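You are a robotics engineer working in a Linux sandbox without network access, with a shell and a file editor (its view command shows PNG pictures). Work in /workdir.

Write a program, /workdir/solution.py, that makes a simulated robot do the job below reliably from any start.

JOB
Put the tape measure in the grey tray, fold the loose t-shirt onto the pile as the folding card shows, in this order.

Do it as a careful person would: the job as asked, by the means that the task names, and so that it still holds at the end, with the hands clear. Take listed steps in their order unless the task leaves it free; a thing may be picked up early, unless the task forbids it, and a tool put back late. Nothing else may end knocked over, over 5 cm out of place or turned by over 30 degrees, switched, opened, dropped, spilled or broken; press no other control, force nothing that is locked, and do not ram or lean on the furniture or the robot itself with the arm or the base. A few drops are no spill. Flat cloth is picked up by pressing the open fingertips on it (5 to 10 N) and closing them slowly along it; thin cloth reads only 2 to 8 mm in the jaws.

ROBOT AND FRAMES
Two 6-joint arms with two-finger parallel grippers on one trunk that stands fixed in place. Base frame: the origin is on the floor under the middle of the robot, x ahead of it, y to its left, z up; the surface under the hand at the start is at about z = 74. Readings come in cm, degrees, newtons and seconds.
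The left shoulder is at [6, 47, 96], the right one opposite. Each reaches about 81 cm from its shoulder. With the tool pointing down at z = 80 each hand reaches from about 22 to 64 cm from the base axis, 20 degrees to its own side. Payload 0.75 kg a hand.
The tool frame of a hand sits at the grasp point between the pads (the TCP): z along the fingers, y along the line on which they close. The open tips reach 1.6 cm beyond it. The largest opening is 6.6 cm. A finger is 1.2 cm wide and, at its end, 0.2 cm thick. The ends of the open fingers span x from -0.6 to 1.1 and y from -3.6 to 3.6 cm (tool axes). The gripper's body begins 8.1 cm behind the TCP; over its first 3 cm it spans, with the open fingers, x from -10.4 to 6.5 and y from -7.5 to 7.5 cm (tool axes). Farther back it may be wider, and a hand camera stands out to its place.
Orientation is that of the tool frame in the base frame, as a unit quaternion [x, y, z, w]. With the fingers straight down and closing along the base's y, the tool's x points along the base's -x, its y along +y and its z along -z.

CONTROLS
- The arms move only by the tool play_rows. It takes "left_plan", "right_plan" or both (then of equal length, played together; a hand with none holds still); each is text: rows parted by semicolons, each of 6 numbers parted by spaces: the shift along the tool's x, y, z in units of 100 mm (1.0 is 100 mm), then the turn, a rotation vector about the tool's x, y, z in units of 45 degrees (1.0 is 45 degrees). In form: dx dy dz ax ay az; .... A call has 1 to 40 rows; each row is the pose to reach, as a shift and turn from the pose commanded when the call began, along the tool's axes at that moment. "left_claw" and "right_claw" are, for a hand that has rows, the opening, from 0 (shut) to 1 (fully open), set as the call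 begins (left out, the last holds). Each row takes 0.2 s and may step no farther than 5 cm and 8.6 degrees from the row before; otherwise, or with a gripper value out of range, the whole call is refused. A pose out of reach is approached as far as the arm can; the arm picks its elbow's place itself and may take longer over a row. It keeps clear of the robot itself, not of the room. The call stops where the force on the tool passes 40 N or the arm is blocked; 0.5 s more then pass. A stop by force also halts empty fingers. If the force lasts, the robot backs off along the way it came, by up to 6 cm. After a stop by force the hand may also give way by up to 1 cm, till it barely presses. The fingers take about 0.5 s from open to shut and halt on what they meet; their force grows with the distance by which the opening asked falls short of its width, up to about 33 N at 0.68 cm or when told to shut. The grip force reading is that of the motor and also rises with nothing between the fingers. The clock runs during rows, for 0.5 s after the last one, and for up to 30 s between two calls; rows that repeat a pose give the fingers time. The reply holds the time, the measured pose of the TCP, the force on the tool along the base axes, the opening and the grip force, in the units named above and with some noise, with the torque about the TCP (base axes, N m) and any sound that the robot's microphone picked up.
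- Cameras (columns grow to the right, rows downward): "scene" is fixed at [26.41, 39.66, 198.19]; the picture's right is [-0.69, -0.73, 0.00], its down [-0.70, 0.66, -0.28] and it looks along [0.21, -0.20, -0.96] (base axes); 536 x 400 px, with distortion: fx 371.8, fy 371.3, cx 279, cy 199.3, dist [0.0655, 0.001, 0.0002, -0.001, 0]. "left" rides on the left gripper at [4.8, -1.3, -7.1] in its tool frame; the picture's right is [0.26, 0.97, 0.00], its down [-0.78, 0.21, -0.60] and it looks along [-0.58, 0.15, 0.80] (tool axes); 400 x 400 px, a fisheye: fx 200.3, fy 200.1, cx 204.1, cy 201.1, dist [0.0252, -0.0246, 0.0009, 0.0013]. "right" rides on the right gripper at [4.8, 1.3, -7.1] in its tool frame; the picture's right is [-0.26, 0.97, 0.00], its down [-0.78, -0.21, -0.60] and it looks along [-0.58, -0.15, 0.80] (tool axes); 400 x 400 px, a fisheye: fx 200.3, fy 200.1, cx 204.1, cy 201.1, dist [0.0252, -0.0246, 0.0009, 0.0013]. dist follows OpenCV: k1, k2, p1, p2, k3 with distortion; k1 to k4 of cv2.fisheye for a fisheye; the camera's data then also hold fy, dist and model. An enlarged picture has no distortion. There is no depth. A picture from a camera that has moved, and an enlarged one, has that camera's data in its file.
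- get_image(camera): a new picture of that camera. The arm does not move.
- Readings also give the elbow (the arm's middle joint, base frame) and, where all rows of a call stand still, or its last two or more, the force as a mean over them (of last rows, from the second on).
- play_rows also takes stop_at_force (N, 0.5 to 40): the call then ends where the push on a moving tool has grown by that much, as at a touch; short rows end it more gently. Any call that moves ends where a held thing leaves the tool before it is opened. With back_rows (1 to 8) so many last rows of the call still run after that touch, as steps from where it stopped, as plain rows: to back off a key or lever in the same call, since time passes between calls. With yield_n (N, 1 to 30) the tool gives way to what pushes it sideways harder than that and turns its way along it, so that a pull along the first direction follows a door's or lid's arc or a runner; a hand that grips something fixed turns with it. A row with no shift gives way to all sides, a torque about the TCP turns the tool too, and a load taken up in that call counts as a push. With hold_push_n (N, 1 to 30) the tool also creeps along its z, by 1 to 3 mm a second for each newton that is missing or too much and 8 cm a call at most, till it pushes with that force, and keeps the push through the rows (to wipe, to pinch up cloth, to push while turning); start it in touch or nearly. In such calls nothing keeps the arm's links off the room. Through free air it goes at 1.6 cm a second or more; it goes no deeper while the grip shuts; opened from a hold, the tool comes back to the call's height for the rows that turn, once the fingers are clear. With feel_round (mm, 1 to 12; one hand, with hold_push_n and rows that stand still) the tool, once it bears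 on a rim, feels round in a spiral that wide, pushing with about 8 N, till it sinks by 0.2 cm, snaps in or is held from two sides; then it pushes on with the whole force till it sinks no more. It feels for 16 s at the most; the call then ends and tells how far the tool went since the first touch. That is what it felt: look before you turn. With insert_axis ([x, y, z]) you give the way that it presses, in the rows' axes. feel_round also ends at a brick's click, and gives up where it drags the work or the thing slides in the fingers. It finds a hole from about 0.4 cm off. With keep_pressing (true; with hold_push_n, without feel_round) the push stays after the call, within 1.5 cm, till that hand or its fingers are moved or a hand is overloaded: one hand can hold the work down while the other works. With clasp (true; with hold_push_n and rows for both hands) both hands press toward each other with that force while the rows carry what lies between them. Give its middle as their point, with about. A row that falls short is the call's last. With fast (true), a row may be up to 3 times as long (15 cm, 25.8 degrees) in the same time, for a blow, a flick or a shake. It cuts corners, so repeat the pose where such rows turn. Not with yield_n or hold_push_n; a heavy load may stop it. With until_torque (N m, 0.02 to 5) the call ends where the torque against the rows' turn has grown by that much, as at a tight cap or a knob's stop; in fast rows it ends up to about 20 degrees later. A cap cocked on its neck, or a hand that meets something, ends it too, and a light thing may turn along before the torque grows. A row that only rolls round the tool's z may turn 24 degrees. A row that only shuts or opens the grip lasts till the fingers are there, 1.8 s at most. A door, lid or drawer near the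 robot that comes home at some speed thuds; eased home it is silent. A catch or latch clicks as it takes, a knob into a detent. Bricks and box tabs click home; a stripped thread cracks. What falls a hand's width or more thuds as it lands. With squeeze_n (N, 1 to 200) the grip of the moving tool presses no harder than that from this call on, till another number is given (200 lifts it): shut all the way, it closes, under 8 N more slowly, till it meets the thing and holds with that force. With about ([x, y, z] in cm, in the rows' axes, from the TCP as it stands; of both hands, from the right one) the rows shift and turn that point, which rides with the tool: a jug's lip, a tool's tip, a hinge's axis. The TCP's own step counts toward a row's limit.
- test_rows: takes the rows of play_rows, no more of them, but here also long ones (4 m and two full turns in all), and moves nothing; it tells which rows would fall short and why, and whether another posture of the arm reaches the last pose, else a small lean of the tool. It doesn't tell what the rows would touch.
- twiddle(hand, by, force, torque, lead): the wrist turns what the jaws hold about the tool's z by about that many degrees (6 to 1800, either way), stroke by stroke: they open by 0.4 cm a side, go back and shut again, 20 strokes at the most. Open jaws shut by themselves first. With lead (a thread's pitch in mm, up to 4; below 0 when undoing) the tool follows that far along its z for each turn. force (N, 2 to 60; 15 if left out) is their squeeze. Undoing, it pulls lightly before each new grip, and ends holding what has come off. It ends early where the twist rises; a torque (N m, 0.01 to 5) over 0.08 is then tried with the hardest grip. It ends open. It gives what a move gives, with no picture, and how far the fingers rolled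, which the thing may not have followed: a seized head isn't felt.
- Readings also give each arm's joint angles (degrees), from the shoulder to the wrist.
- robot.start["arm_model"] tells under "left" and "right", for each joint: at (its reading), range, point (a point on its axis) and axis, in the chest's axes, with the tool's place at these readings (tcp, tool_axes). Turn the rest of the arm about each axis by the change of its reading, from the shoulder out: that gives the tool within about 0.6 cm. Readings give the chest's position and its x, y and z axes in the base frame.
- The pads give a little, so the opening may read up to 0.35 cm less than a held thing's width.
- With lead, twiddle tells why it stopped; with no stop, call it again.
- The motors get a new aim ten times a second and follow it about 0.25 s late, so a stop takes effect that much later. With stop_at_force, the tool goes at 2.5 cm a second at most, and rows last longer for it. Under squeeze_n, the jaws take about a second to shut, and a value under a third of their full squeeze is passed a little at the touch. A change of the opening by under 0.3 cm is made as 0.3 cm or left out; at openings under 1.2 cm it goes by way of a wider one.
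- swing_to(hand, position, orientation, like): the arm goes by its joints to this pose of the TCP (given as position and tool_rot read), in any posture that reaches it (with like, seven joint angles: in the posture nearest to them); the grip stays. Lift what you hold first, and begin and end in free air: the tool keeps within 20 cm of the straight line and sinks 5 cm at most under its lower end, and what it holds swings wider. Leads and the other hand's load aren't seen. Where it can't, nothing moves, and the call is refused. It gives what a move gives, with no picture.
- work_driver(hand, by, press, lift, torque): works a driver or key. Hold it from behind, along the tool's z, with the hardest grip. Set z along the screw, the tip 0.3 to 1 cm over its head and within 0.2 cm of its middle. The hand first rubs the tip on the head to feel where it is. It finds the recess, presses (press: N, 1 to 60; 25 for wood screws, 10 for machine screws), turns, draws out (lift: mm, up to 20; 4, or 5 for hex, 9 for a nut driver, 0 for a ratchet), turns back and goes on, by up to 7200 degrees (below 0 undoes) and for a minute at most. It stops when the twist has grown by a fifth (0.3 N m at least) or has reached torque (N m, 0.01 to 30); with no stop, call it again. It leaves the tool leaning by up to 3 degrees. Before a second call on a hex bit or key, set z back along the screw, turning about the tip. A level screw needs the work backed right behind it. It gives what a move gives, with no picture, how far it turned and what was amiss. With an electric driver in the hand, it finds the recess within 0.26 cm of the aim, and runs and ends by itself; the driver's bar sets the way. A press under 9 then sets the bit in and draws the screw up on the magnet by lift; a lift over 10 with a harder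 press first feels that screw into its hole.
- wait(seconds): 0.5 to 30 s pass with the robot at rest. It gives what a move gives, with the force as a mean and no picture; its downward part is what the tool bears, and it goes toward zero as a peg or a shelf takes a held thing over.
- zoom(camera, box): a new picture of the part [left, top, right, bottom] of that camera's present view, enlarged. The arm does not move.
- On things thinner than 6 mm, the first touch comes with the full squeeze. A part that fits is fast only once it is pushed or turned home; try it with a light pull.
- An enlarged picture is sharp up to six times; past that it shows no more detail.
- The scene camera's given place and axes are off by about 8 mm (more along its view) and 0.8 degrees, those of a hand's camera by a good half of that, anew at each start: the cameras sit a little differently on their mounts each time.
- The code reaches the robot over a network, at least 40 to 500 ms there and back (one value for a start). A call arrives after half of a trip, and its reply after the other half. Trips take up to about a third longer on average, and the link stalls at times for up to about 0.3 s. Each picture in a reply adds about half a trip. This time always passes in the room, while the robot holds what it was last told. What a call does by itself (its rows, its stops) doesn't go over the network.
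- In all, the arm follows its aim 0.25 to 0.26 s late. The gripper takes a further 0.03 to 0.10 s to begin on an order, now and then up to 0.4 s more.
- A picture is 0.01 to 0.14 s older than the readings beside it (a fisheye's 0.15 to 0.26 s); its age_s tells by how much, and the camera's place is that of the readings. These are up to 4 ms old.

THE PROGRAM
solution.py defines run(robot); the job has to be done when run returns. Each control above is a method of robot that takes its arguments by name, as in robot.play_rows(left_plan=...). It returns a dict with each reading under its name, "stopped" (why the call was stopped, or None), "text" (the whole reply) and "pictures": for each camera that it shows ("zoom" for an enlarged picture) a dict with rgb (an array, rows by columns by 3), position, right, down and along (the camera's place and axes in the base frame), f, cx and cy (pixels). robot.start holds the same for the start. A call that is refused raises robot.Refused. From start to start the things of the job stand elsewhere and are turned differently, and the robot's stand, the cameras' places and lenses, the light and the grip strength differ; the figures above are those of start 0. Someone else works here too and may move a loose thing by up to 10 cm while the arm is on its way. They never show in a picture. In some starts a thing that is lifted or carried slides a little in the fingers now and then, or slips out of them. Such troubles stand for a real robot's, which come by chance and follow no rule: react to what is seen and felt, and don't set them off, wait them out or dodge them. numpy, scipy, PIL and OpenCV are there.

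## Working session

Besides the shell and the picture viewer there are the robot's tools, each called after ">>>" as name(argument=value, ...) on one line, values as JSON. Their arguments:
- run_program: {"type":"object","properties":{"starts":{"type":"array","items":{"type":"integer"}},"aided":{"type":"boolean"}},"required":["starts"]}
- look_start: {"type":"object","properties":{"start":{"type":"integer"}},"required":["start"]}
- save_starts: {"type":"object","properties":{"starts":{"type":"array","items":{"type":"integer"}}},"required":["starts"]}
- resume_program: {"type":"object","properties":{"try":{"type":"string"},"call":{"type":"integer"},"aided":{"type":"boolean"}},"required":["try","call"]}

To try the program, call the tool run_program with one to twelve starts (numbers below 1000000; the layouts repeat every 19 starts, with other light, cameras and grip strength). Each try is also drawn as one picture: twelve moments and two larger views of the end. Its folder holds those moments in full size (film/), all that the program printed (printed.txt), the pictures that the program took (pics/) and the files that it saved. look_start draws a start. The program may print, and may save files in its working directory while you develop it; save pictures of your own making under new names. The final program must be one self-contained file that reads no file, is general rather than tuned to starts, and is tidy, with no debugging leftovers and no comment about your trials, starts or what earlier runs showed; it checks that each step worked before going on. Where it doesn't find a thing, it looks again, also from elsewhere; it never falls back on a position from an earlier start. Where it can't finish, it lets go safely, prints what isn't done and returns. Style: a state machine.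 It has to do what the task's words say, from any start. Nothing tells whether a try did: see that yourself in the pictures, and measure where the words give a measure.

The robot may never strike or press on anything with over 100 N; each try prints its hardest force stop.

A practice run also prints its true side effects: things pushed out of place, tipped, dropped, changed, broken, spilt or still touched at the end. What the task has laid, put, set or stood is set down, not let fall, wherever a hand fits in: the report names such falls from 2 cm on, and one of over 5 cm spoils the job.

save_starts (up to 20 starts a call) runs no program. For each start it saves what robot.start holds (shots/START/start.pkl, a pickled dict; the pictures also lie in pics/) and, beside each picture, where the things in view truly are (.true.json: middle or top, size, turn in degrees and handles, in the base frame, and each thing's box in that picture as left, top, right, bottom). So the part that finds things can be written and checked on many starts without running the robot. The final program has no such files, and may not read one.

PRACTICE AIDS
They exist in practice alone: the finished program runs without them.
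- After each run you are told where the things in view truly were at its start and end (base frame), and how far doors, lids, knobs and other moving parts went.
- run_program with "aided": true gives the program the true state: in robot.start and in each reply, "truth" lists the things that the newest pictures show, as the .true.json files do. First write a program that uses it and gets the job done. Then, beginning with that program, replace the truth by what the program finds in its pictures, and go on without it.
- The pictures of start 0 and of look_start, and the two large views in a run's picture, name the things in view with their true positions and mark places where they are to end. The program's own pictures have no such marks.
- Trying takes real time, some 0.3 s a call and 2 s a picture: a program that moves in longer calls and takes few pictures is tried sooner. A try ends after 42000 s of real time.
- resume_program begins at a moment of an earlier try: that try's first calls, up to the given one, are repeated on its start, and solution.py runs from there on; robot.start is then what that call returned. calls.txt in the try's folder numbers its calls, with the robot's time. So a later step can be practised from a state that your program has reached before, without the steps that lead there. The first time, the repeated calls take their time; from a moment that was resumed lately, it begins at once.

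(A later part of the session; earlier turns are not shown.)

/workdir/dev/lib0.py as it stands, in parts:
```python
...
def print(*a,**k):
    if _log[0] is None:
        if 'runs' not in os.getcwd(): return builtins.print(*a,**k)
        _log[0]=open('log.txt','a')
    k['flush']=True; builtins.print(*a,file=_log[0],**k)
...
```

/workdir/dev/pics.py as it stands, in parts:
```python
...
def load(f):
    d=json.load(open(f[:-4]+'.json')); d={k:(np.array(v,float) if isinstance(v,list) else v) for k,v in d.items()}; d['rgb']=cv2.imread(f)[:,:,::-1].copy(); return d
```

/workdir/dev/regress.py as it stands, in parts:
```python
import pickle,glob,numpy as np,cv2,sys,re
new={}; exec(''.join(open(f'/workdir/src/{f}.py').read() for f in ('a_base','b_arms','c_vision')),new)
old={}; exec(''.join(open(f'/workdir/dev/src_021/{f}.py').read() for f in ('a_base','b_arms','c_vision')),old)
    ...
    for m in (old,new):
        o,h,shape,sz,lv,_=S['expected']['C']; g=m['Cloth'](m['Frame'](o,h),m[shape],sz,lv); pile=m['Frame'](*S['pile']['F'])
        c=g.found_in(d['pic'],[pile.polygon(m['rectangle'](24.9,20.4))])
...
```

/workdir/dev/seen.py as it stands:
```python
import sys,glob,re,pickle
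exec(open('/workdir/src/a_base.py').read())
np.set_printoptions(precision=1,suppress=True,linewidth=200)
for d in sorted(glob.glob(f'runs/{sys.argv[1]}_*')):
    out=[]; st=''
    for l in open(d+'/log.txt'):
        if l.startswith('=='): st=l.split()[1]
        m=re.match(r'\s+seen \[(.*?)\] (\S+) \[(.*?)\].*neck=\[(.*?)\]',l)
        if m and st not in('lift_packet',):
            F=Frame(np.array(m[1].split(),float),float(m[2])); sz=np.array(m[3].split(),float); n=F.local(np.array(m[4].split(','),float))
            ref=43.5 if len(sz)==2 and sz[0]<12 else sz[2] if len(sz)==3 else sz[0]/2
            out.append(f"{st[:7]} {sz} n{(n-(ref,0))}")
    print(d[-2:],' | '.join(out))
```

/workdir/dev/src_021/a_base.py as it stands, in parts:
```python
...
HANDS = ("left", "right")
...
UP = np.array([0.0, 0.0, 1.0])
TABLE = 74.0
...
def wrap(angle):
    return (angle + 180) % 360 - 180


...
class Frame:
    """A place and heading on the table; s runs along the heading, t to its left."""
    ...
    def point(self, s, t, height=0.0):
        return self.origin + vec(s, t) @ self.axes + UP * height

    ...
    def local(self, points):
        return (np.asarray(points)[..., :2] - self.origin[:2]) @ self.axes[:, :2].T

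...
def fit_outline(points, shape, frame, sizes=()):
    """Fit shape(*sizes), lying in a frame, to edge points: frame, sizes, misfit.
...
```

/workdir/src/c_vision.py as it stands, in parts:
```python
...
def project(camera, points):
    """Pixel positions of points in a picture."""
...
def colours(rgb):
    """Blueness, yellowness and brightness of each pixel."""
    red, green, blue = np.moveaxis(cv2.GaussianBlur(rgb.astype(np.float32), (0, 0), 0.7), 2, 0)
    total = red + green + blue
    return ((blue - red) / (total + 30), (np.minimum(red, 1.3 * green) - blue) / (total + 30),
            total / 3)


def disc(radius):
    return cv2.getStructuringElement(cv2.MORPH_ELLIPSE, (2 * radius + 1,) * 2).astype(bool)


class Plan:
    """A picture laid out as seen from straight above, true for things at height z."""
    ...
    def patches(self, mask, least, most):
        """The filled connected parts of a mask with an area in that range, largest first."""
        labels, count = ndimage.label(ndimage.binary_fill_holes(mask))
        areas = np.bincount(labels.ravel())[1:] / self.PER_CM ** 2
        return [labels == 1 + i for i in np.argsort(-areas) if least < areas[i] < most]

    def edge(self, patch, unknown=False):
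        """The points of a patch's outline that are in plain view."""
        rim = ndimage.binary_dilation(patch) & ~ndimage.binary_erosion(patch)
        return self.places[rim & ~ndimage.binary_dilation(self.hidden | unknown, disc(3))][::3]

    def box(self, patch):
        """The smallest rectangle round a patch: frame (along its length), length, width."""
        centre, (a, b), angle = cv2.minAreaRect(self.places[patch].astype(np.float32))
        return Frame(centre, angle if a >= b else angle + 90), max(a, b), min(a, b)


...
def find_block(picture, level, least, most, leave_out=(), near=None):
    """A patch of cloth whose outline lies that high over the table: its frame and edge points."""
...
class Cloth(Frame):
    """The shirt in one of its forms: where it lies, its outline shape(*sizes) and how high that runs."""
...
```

```bash
cd /workdir && head -8 dev/v_19.py | cut -c1-260; head -8 dev/v_20.py | cut -c1-260; python3 dev/corners.py 019 020 2>&1 | cut -c1-190
```

```text
#      STRIP  HEM_SPREAD HEM_SHORT PACKET_PINCH(open,bite,tilt,inset) PACE
P, Q = (5.0, 3.2, 12, 2.5), (6.0, 3.2, 18, 3.2)
V = {31: ((12, 18.8), 1.0, 0.0, P, 4.5), 32: ((13.5, 18.8), 1.0, 0.0, P, 4.5), 33: ((15, 18.3), 0.5, 0.0, P, 4.5), 34: ((10.5, 19.2), 1.0, 0.0, P, 4.5),
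     35: ((12, 18.8), 0.5, 1.0, Q, 3.0), 36: ((13.5, 18.8), 0.5, 1.0, Q, 3.0), 37: ((15, 18.3), 1.0, 1.0, Q, 6), 38: ((10.5, 19.2), 0.5, 1.0, Q, 3.0),
     39: ((12, 18.8), 1.5, 0.5, (4.0, 2.5, 15, 2.0), 3.0), 40: ((13.5, 18.8), 1.5, 0.5, (5.0, 3.2, 12, 4.0), 6), 41: ((13.5, 17.8), 0.0, 1.5, P, 3.0), 42: ((12, 18.0), 1.0, 1.5, (5.0, 2.6, 20, 2.5), 4.5)}
class J(DevJob):
    SNAP = [('stack', t) for t in ('over', 'laid')]
    STRIP, HEM_SPREAD, HEM_SHORT, PACKET_PINCH, PACE = V.get(START, V[31])
#      STRIP_WIDTHS  left slack, HEM_SPREAD, HEM_SHORT, PACKET_INSET
V = {31: ((13.5, 18.3), 2.4, 1.5, 0.5, 3.0), 32: ((13.5, 18.3), 2.4, 1.5, 0.5, 4.0), 33: ((14.2, 18.3), 2.0, 1.5, 0.5, 3.0), 34: ((14.2, 18.3), 2.0, 1.5, 0.5, 4.0),
     35: ((13.5, 17.8), 2.8, 1.5, 0.5, 3.0), 36: ((13.5, 17.8), 2.8, 1.5, 0.5, 4.0), 37: ((13.5, 18.3), 2.0, 2.0, 0.5, 3.0), 38: ((13.5, 18.3), 2.0, 2.0, 0.5, 4.0),
     39: ((14.2, 17.8), 2.4, 2.0, 0.5, 3.0), 40: ((14.2, 17.8), 2.4, 2.0, 0.5, 4.0), 41: ((14.2, 18.3), 2.4, 1.0, 1.2, 3.0), 42: ((14.2, 18.3), 2.4, 1.0, 1.2, 4.0)}
class J(DevJob):
    STRIP_WIDTHS, _s, HEM_SPREAD, HEM_SHORT, PACKET_INSET = V.get(START, V[31])
    SLACK = {'left': _s, 'right': 1.9}
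    def enter(self, state):
019 31 ((12,18.8),1.0,0.0,'P',4.5) strip gap 3.1 | packet [ 3.5 -2.4] | end [6.1 7.9] [ 6.5 -4.4]
019 32 ((13.5,18.8),1.0,0.0,'P',4.5) strip gap 0.2 | packet [ 5.9 -6.5] | end [7.6 5.2] [ 4.  -7.1]
019 33 ((15,18.3),0.5,0.0,'P',4.5) strip gap -1.1 | packet [ 3.  -4.4] | end [7.5 6.5] [ 4.5 -5.5]
019 34 ((10.5,19.2),1.0,0.0,'P',4.5) strip gap 7.3 | packet [-1.3  6.2] | end [7.5 1.9] [ 8.5 -3.4]
019 35 ((12,18.8),0.5,1.0,'Q',3.0) strip gap 3.5 | packet [ 0.1 -4.6] | end [5.7 5.1] [ 4.9 -6.7]
019 36 ((13.5,18.8),0.5,1.0,'Q',3.0) strip gap 2.3 | packet [ 2.  -3.6] | end [8.1 5.4] [ 5.7 -6.5]
019 37 ((15,18.3),1.0,1.0,'Q',6) strip gap -3.4 | packet [ 5.5 -7.2] | end [ 3.8 12.8] [ 5.5 -7.7]
019 38 ((10.5,19.2),0.5,1.0,'Q',3.0) strip gap 6.0 | packet [-4.8 -0.9] | end [ 6.1 -3.9] [ 8.1 -4.1]
019 39 ((12,18.8),1.5,0.5,(4.0,2.5,15,2.0),3.0) strip gap 3.6 | packet [ 0.  -4.3] | end [7.3 4.9] [ 1.7 -9.6]
019 40 ((13.5,18.8),1.5,0.5,(5.0,3.2,12,4.0),6) strip gap 1.1 | packet [ 2.3 -3.1] | end [6.2 7.8] [ 6.2 -5.4]
019 41 ((13.5,17.8),0.0,1.5,'P',3.0) strip gap 3.4 | packet [-0.4 -4.8] | end [6.6 7. ] [ 3.1 -4.7]
019 42 ((12,18.0),1.0,1.5,(5.0,2.6,20,2.5),4.5) strip gap 4.9 | packet [ 1.3 -5.5] | end [ 0.7 10.6] [ 2.8 -8.9]
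020 31 ((13.5,18.3),2.4,1.5,0.5,3.0) strip gap 0.0 | packet [ 3.2 -4.1] | first [4.8 7.3] [ 5.1 -5. ] | end [7.  5.5] [ 5.7 -7. ]
020 32 ((13.5,18.3),2.4,1.5,0.5,4.0) strip gap 3.2 | packet [ 5.3 -0.1] | first [7.2 4.5] [ 6.3 -2.7]
020 33 ((14.2,18.3),2.0,1.5,0.5,3.0) strip gap 1.6 | packet [ 4.1 -2.4] | first [7.5 6. ] [ 7.2 -5.3] | end [7.6 5.9] [ 7.8 -6.5]
020 34 ((14.2,18.3),2.0,1.5,0.5,4.0) strip gap 1.0 | packet [ 6.3 -5.2] | first [ 3.8 11. ] [ 4.9 -8.2] | end [ 6.9 10.9] [ 3.8 -6.5]
020 35 ((13.5,17.8),2.8,1.5,0.5,3.0) strip gap 0.1 | packet [ 5.  -4.1] | first [7.5 8. ] [ 4.5 -6.1] | end [6.8 3.9] [ 5.1 -8.9]
020 36 ((13.5,17.8),2.8,1.5,0.5,4.0) strip gap 2.1 | packet [ 3.4 -4.4] | first [6.7 7. ] [ 6.  -7.2] | end [7.8 3.4] [ 4.4 -8.5]
020 37 ((13.5,18.3),2.0,2.0,0.5,3.0) strip gap 1.4 | packet [ 4.7 -4.6] | first [5.8 5.8] [ 6.4 -5.9] | end [7.9 6.1] [ 7.2 -7.1]
020 38 ((13.5,18.3),2.0,2.0,0.5,4.0) strip gap 1.4 | packet [ 4.3 -6.1] | first [7.5 4.7] [ 5.8 -8. ] | end [7.5 2.8] [ 5.3 -8.1]
020 39 ((14.2,17.8),2.4,2.0,0.5,3.0) strip gap -2.4 | packet [ 3.5 -6.5] | first [8.1 6.9] [ 6.2 -9. ] | end [8.4 4.8] [ 6.  -8.4]
020 40 ((14.2,17.8),2.4,2.0,0.5,4.0) strip gap 0.2 | packet [ 2.4 -5.9] | first [6.  9.4] [ 6.8 -4.5] | end [8.1 5.5] [ 7.  -7.5]
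020 41 ((14.2,18.3),2.4,1.0,1.2,3.0) strip gap 1.6 | packet [ 3.7 -4.8] | first [4.5 5.6] [ 4.  -4.2]
020 42 ((14.2,18.3),2.4,1.0,1.2,4.0) strip gap 1.1 | packet [ 3.7 -3.2] | first [5.8 7.4] [ 6.5 -7. ] | end [7.8 3. ] [ 7.4 -7.4]
```

```bash
cd /workdir && python3 - <<'E'
import glob,cv2,pickle,numpy as np
ims=[]
for f in sorted(glob.glob('runs/019_start*/v*stack-over.pkl')):
    d=pickle.load(open(f,'rb')); t=[t for t in d['truth'] if t['name']=='blue t-shirt']
    m=(d['tips']['left']+d['tips']['right'])/2; u=d['tips']['left']-d['tips']['right']; u[2]=0; u/=np.linalg.norm(u); w=np.array([u[1],-u[0],0]); A=np.array([w,u,[0,0,1]])
    if t: print(f[14:16],'cam',d['pic']['position'].round(),'tip z',m[2].round(1),'hem',((np.array(t[0]['own_corners'][:2])-m)@A.T).round(1).tolist(),'neck',((t[0]['neck']-m)@A.T).round(1))
    p=d['pic']; c=m-[0,0,11]-p['position']; x=p['cx']+p['f']*(c@p['right'])/(c@p['along']); y=p['cy']+p['f']*(c@p['down'])/(c@p['along']); r=p['f']*17/(c@p['along'])
    M=np.array([[150/r,0,150-x*150/r],[0,150/r,150-y*150/r]]); im=cv2.warpAffine(p['rgb'][:,:,::-1],M,(300,300)); cv2.putText(im,f[14:16],(4,16),0,.6,(0,0,255),2); ims.append(im)
ims+=[np.zeros_like(ims[0])]*(-len(ims)%6)
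cv2.imwrite('/tmp/m.png',np.vstack([np.hstack(ims[i:i+6]) for i in range(0,len(ims),6)]))
E
```

```text
35 cam [-18. -80. 233.] tip z 102.9 hem [[-2.3, 0.1, -17.5], [-1.5, -6.2, -17.7]] neck [  3.   -0.6 -21.5]
36 cam [-51. -90. 207.] tip z 102.4 hem [[-1.1, 3.0, -19.0], [-2.9, -4.9, -18.3]] neck [  2.4   0.6 -21.2]
38 cam [-19.  77. 209.] tip z 102.7 hem [[-3.5, -2.4, -17.8], [-1.2, -1.0, -19.5]] neck [  3.6   2.7 -21. ]
39 cam [ 22.  45. 195.] tip z 102.6 hem [[-1.7, 2.4, -18.9], [-3.6, -6.5, -14.5]] neck [  2.1  -1.1 -20.6]
41 cam [-43. -67. 233.] tip z 103.8 hem [[-2.0, 2.9, -19.5], [-1.9, -3.7, -16.9]] neck [  1.7  -0.3 -21.3]
```

View /tmp/m.png

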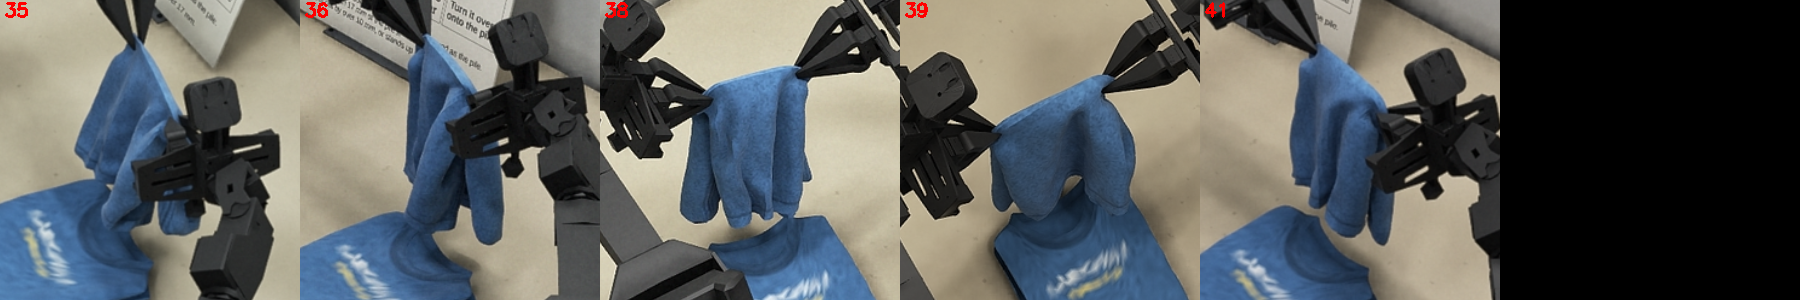

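```bash
cd /workdir && python3 - <<'E'
import pickle,glob,numpy as np,cv2
exec(''.join(open(f'/workdir/src/{f}.py').read() for f in ('a_base','b_arms','c_vision')))
np.set_printoptions(precision=1,suppress=True,linewidth=200)
ims=[]
for f,lv,c in [(f'runs/022_start49/v0{k}_fold_hem.pkl',1.6,(33,0)) for k in (6,7,8)]+[(f'runs/022_start51/v{k}_return_pile.pkl',3.8,(42,17)) for k in (14,15,16)]:
    d=pickle.load(open(f,'rb')); P=Plan(d['pic'],TABLE+lv); solid=ndimage.binary_opening(ndimage.binary_fill_holes(P.cloth),disc(3)); ps=P.patches(solid,250,2000)
    ps.sort(key=lambda p:np.linalg.norm(P.places[p].mean(0)-c))
    im=P.rgb[:,:,::-1].copy(); im[P.hidden]=im[P.hidden]//2+[0,0,100]
    if ps:
        fr,l,w=P.box(ps[0]); pts=P.edge(ps[0]); print(f[9:],d['pic']['position'],'area',ps[0].sum()/16,round(l,1),round(w,1),'share',round(len(pts)/((l+w)*16/3),2),d['tips'])
        for p in ((pts-P.CORNER)*4).astype(int): im[p[0],p[1]]=(0,255,0)
    i,j=((np.array(c)-P.CORNER)*4).astype(int); im=np.pad(im,((40,0),(0,0),(0,0)))[i-40:i+120,j-80:j+80][::-1,::-1]; ims.append(cv2.resize(im,None,fx=2,fy=2))
cv2.imwrite('/tmp/m.png',np.hstack(ims))
S=pickle.load(open(sorted(glob.glob('runs/022_start49/s*_inspect_shirt.pkl'))[-1],'rb'))['job']; print(S['expected']['C'][:4])
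d=pickle.load(open('runs/022_start49/v06_fold_hem.pkl','rb')); o,h,sh,sz,lv,_=S['expected']['C']; g=Cloth(Frame(o,h),packet,sz,lv)
b=find_block(d['pic'],1.6,250,2000,[],o)
if b: r=fit_outline(b[1],packet,g,sz); print(r[0].origin,r[0].heading,r[1:])
E
sed -n '/== fold_hem/,$p' runs/022_start49/log.txt | cut -c1-200; grep seen runs/022_start49/log.txt | tail -1 | cut -c1-200
```

```text
start49/v06_fold_hem.pkl [ -21.8 -113.9  201.9] area 379.5 23.3 18.6 share 0.44 {'left': array([26.7, 22.5, 96.2]), 'right': array([ 42.1, -72.3,  95.4])}
start49/v07_fold_hem.pkl [ -21.8 -113.9  201.9] area 370.9375 23.4 18.5 share 0.39 {'left': array([33. , 46.7, 96.1]), 'right': array([ 48.8, -62.5,  96. ])}
start51/v14_return_pile.pkl [-23.6  78.  156.6] area 350.375 26.6 14.8 share 0.42 {'left': array([41.3, 72.3, 94.9]), 'right': array([ 26.5, -22.6,  96.6])}
start51/v15_return_pile.pkl [-23.6  78.  156.6] area 278.3125 26.2 13.4 share 0.67 {'left': array([49.1, 62.3, 96.7]), 'right': array([ 33.2, -47. ,  96.1])}
(array([33.2,  0.6, 74. ]), np.float64(175.23067333328822), 'packet', array([20.5, 18. ]))
== fold_hem #70 t=127.4 real=2464
  #76 scooped | l [61.8  2.2 75.8] F[-6  4  5] w0.38 | r [61.7 -5.  75.2] F[-9 -5  4] w0.51
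  #79 folded | l [26.8  6.5 78.4] F[ 2 -2  3] w0.34 | r [25.3 -3.5 78.1] F[-2 -3  3] w0.46
  GIVE UP the shirt, lying as it should, was not found
== set_down #93 t=166.6 real=3213
end {'shirt': 'the t-shirt does not lie neatly folded on the pile'} 169.2 3218
  seen [64.4 -2.  74. ] 175.2 [13.7 15.2 41.7] | centre=[42.1,-0.3,74.8] corners=[[64.0,-8.5,75.3],[64.3,4.9,74.2],[22.8,8.2,74.6],[20.8,-4.6,74.9]] top_z=77.5 lies_open=0.41 neck=[22.5,0.2,74.2]
```

View /tmp/m.png

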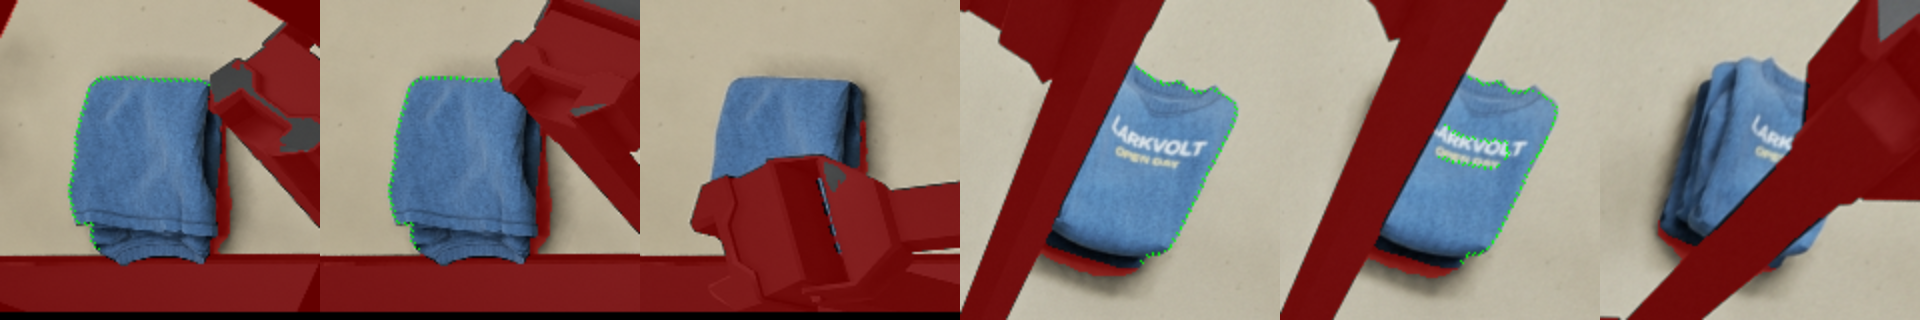

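```bash
cd /workdir && python3 - <<'E'
import pickle,glob,numpy as np,cv2
exec(''.join(open(f'/workdir/src/{f}.py').read() for f in ('a_base','b_arms','c_vision')))
np.set_printoptions(precision=1,suppress=True,linewidth=200)
rows=[[],[]]
for s in (44,46,47,53,45,43):
  for k,h in enumerate(HANDS):
    d=pickle.load(open(sorted(glob.glob(f'runs/022_start{s}/h*_lay_packet_{h}.pkl'))[0],'rb')); F=Frame(*d['pile']); p=d['pic']
    if s==44: print(h,F.local(p['position']),p['position'][2]-74)
    t,z=np.meshgrid(np.arange(16,-4,-1/15)*1,np.arange(12,-6,-1/15))
    if h=='right': t=-t[:,::-1]
    pts=F.point(4,0)+t[...,None]*F.axes[1]+z[...,None]*UP
    im=cv2.remap(p['rgb'][:,:,::-1],project(p,pts).astype(np.float32),None,cv2.INTER_LINEAR)
    for v in (9.45,10.5): j=np.abs(abs(t[0])-v).argmin(); im[::3,j]=(0,0,255)
    for v in (0,4.2): i=np.abs(z[:,0]-v).argmin(); im[i,::3]=(0,0,255)
    cv2.putText(im,f'{s}{h[0]}',(4,16),0,.6,(0,0,255),2); rows[k].append(im[:270,:300])
cv2.imwrite('/tmp/m.png',np.vstack([np.hstack(r) for r in rows]))
E
```

```text
left [-12.6  13.7] 10.721477193423482
right [-12.  -12.5] 10.68160046321914
```

View /tmp/m.png

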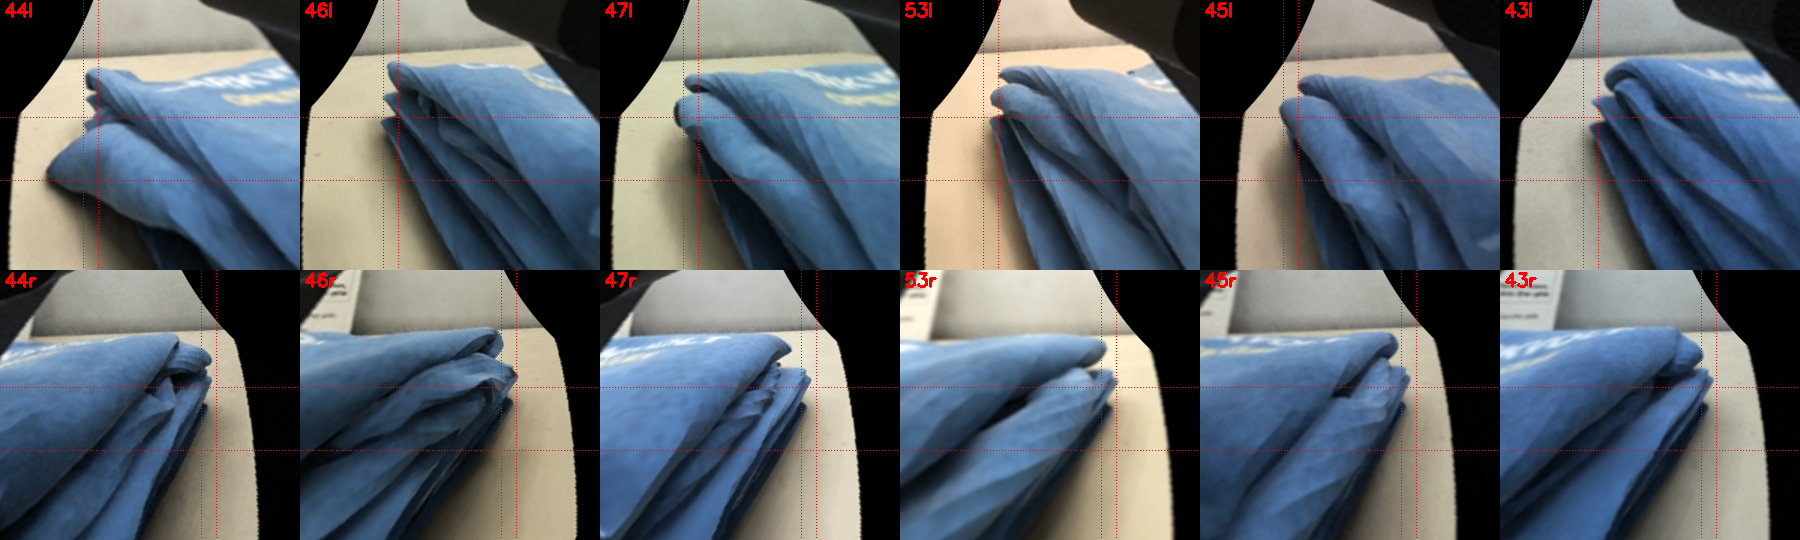

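```bash
cd /workdir && cat > dev/pileerr.py <<'E'
import pickle,glob,numpy as np,cv2,sys
exec(''.join(open(f'/workdir/src/{f}.py').read() for f in ('a_base','b_arms','c_vision')))
np.set_printoptions(precision=1,suppress=True,linewidth=200,sign=' ')
def ext(p,F,side,s,lo,hi):
    a,h=np.meshgrid(np.arange(4,14,.1),np.arange(lo,hi,.1)); pts=F.point(s,0)+side*a[...,None]*F.axes[1]+h[...,None]*UP
    c=ndimage.binary_opening(colours(cv2.remap(p['rgb'],project(p,pts).astype(np.float32),None,cv2.INTER_LINEAR))[0]>.1,disc(2)); return a[c].max() if c.any() else np.nan
for run in sys.argv[1:]:
 for D in sorted(glob.glob(f'runs/{run}_start*')):
    fs=[sorted(glob.glob(D+f'/h*_lay_packet_{h}.pkl')) for h in HANDS]
    if not fs[0]: continue
    ds=[pickle.load(open(f[0],'rb')) for f in fs]; F=Frame(*ds[0]['pile']); P=sorted([t for d in ds for t in d['truth'] if t['name']=='folded blue t-shirt'],key=lambda t:-t['centre'][2])[0]
    T=Frame(P['centre'],P['yaw']+90); v=pickle.load(open(sorted(glob.glob(D+'/v*_fetch_pile.pkl'))[-1],'rb')); neck=[t for t in ds[0]['truth'] if t['name']=='blue t-shirt'][0]['neck']
    print(D[-2:],'cam',v['pic']['position'].round().astype(int),'est',T.local(F.origin),'%5.1f'%wrap(F.heading-T.heading),'at s=8: %4.1f'%T.local(F.point(8,0))[1],'neck',T.local(neck),
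      *[n+str(np.array([ext(d['pic'],F,sd,8,lo,hi) for d,sd in zip(ds,(1,-1))])) for n,lo,hi in (('foot',.3,1.8),('sh',4.8,8.2),('all',-2,8))])
E
python3 dev/pileerr.py 021 022
```

```text
32 cam [-62 -98 194] est [-1.8  0.3]  -0.6 at s=8:  0.3 neck [ 9.6 -2.2] foot[ 9.5  9.9] sh[  8.3  10.5] all[  9.6  10.5]
33 cam [  20   38  197] est [-1.8  0.3]  -0.3 at s=8:  0.3 neck [ 9.1 -0.1] foot[ 9.5  9.1] sh[ 9.9  8. ] all[ 9.9  9.6]
34 cam [-70 -91 193] est [-2.4  0.8]  -0.1 at s=8:  0.7 neck [ 9.1 -0.6] foot[ 9.2  9. ] sh[ 8.3  7.8] all[ 9.3  9.3]
35 cam [-18 -80 233] est [-2.   0.9]   0.4 at s=8:  1.0 neck [ 9.9 -1.3] foot[ 8.9  9.5] sh[  8.3  10.1] all[  9.   10.1]
36 cam [-51 -91 207] est [-1.3  0.1]  -0.6 at s=8:  0.1 neck [ 9.6  1.7] foot[ 9.1  8.9] sh[ 10.2   9.2] all[ 10.2   9.4]
37 cam [-29 -50 194] est [-1.1  0.8]  -1.2 at s=8:  0.6 neck [ 9.5  1.4] foot[ 9.2  9. ] sh[ 10.5   8.1] all[ 10.5   9.3]
38 cam [-19  77 209] est [-0.7  0. ]  -1.0 at s=8: -0.1 neck [ 9.4 -0. ] foot[ 8.9  8.9] sh[ 8.8  9.2] all[ 9.2  9.2]
39 cam [  22   45  194] est [-0.9 -0. ]  -1.7 at s=8: -0.2 neck [ 9.6 -1.6] foot[ 9.4  8.9] sh[ 9.3  7.9] all[ 9.6  9.3]
40 cam [  14   49  227] est [-1.7  0.4]  -0.6 at s=8:  0.3 neck [ 9.4 -0.2] foot[ 9.3  9.1] sh[ 9.6  8.3] all[ 9.8  9.6]
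41 cam [-43 -67 233] est [-1.5  0.4]  -0.9 at s=8:  0.2 neck [ 9.3 -0.5] foot[ 9.6  8.8] sh[ 9.4  8.3] all[ 10.    9.2]
42 cam [  2 -97 160] est [-1.3  0.4]  -2.7 at s=8: -0.0 neck [ 8.3  1.5] foot[ 9.8  8.8] sh[ 9.4  8.7] all[ 10.3   9.2]
43 cam [  4 -66 197] est [-0.5  0.2]  -1.4 at s=8:  0.0 neck [ 9.5 -0.3] foot[ 9.   8.8] sh[ 7.9  8.4] all[ 9.1  9.3]
44 cam [ 10 -40 179] est [-1.5  0.1]  -1.7 at s=8: -0.2 neck [ 10.    0.2] foot[ 10.2   9. ] sh[ 9.3  9.3] all[ 12.4   9.4]
45 cam [  25   16  197] est [-1.1  0.1]  -0.1 at s=8:  0.1 neck [10.  -1.3] foot[ 9.5  8.9] sh[ 8.6  8.3] all[ 10.2   9.3]
46 cam [   7   79  171] est [-1.8  0.5]  -0.4 at s=8:  0.4 neck [ 9.9 -0.4] foot[ 9.1  9. ] sh[ 9.   8.3] all[ 9.5  9.3]
47 cam [  30   53  192] est [-2.   0.4]  -0.1 at s=8:  0.4 neck [ 9.7  0.3] foot[ 8.8  8.8] sh[ 9.4  7.6] all[ 10.3   9.3]
48 cam [  33   78  180] est [-1.5 -0.2]  -0.9 at s=8: -0.4 neck [ 9.2 -0.8] foot[ 9.3  9.1] sh[ 9.7  9.5] all[ 9.7  9.5]
50 cam [   9   31  193] est [-1.9  0.4]  -0.5 at s=8:  0.3 neck [ 8.7  0.2] foot[ 9.4  9. ] sh[ 9.5  7.9] all[ 9.5  9.5]
51 cam [-24  78 157] est [-2.1 -0.2]  -0.8 at s=8: -0.4 neck [ 8.5 -2.1] foot[ 9.9  8.6] sh[ 8.1  9.7] all[ 10.    9.7]
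52 cam [  22   52  194] est [-1.6  0.2]  -1.1 at s=8:  0.0 neck [ 8.4 -1.4] foot[ 9.5  9.1] sh[ 7.8  8.1] all[ 9.5  9.5]
53 cam [ -9 -69 198] est [-2.   0.6]   1.4 at s=8:  0.8 neck [10.3 -0.3] foot[ 8.8  9. ] sh[ 7.3  8.4] all[ 8.8  9.5]
54 cam [  0 -38 172] est [-1.9  0.6]  -0.7 at s=8:  0.5 neck [ 9.2 -2.8] foot[ 9.1  9.3] sh[  8.7  10.2] all[  9.2  10.2]
```

```bash
cd /workdir && python3 dev/seen.py 022 | cut -c1-125; C=6 python3 dev/top.py 022 fold_near_side 38 66 8 36 75.2 10
```

```text
43 spread_ [7.1 8.3] n[0.4 1. ] | fold_ne [13.4 15.3 41.9] n[1.2 1.7] | swing_s [13.6 15.4 41.9] n[0.9 0.9] | fold_he [20.5 1
44 spread_ [7.2 8.4] n[0.4 0.4] | fold_ne [13.3 17.1 41.3] n[ 0.8 -0. ] | swing_s [13.5 16.9 41.4] n[0.1 0.5] | fold_he [20.3
45 spread_ [6.7 9. ] n[-0.4 -0.2] | fold_ne [14.1 15.7 42.1] n[0.4 0.8] | swing_s [13.8 15.7 41.3] n[0.7 0.8] | fold_he [20.6
46 spread_ [6.9 8.8] n[-0.7  0.6] | fold_ne [14.1 15.8 42.4] n[-0.5  1.2] | swing_s [14.3 16.4 41.6] n[0.6 1.6] | fold_he [19
47 spread_ [5.8 8.9] n[-1.1 -0.8] | fold_ne [13.9 16.5 42.4] n[-0.5 -0.3] | swing_s [13.9 16.8 41.7] n[-0.5  0.8] | fold_he [
48 spread_ [6.2 8.3] n[ 0.1 -0.1] | fold_ne [12.9 17.2 42. ] n[ 0.1 -0.5] | swing_s [13.  17.7 41.5] n[-0.2 -0.2] | fold_he [
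49 spread_ [6.3 8.8] n[-0.3 -0.4] | fold_ne [13.8 15.3 41.2] n[0.6 0.7] | swing_s [13.7 15.2 41.7] n[0.2 1.3]
50 spread_ [5.5 9.6] n[-1.1 -0.7] | fold_ne [13.4 18.4 41.6] n[-0.3 -0.4] | swing_s [13.1 18.3 41.5] n[-0.5  0.2] | fold_he [
51 spread_ [7.5 9. ] n[-0.6 -0.5] | fold_ne [13.4 16.7 42.1] n[ 0.7 -0.3] | swing_s [13.4 16.1 42.2] n[-0.2  0.5] | fold_he [
52 spread_ [6.1 8.2] n[-0.3 -0.3] | fold_ne [14.4 15.8 42.7] n[-0.  -0.2] | swing_s [14.  16.2 42.7] n[-1.  -0.2] | fold_he [
53 spread_ [7.1 8.9] n[-1.2 -0.6] | fold_ne [13.1 16.1 42.3] n[-0.3 -0.2] | swing_s [13.3 16.2 42.2] n[-0.4  0.7] | fold_he [
54 spread_ [6.3 8.8] n[-0.5 -0.3] | fold_ne [13.  17.1 41.2] n[ 0.1 -0.5] | swing_s [13.  16.7 41.7] n[-0.5  0.6] | fold_he [
```

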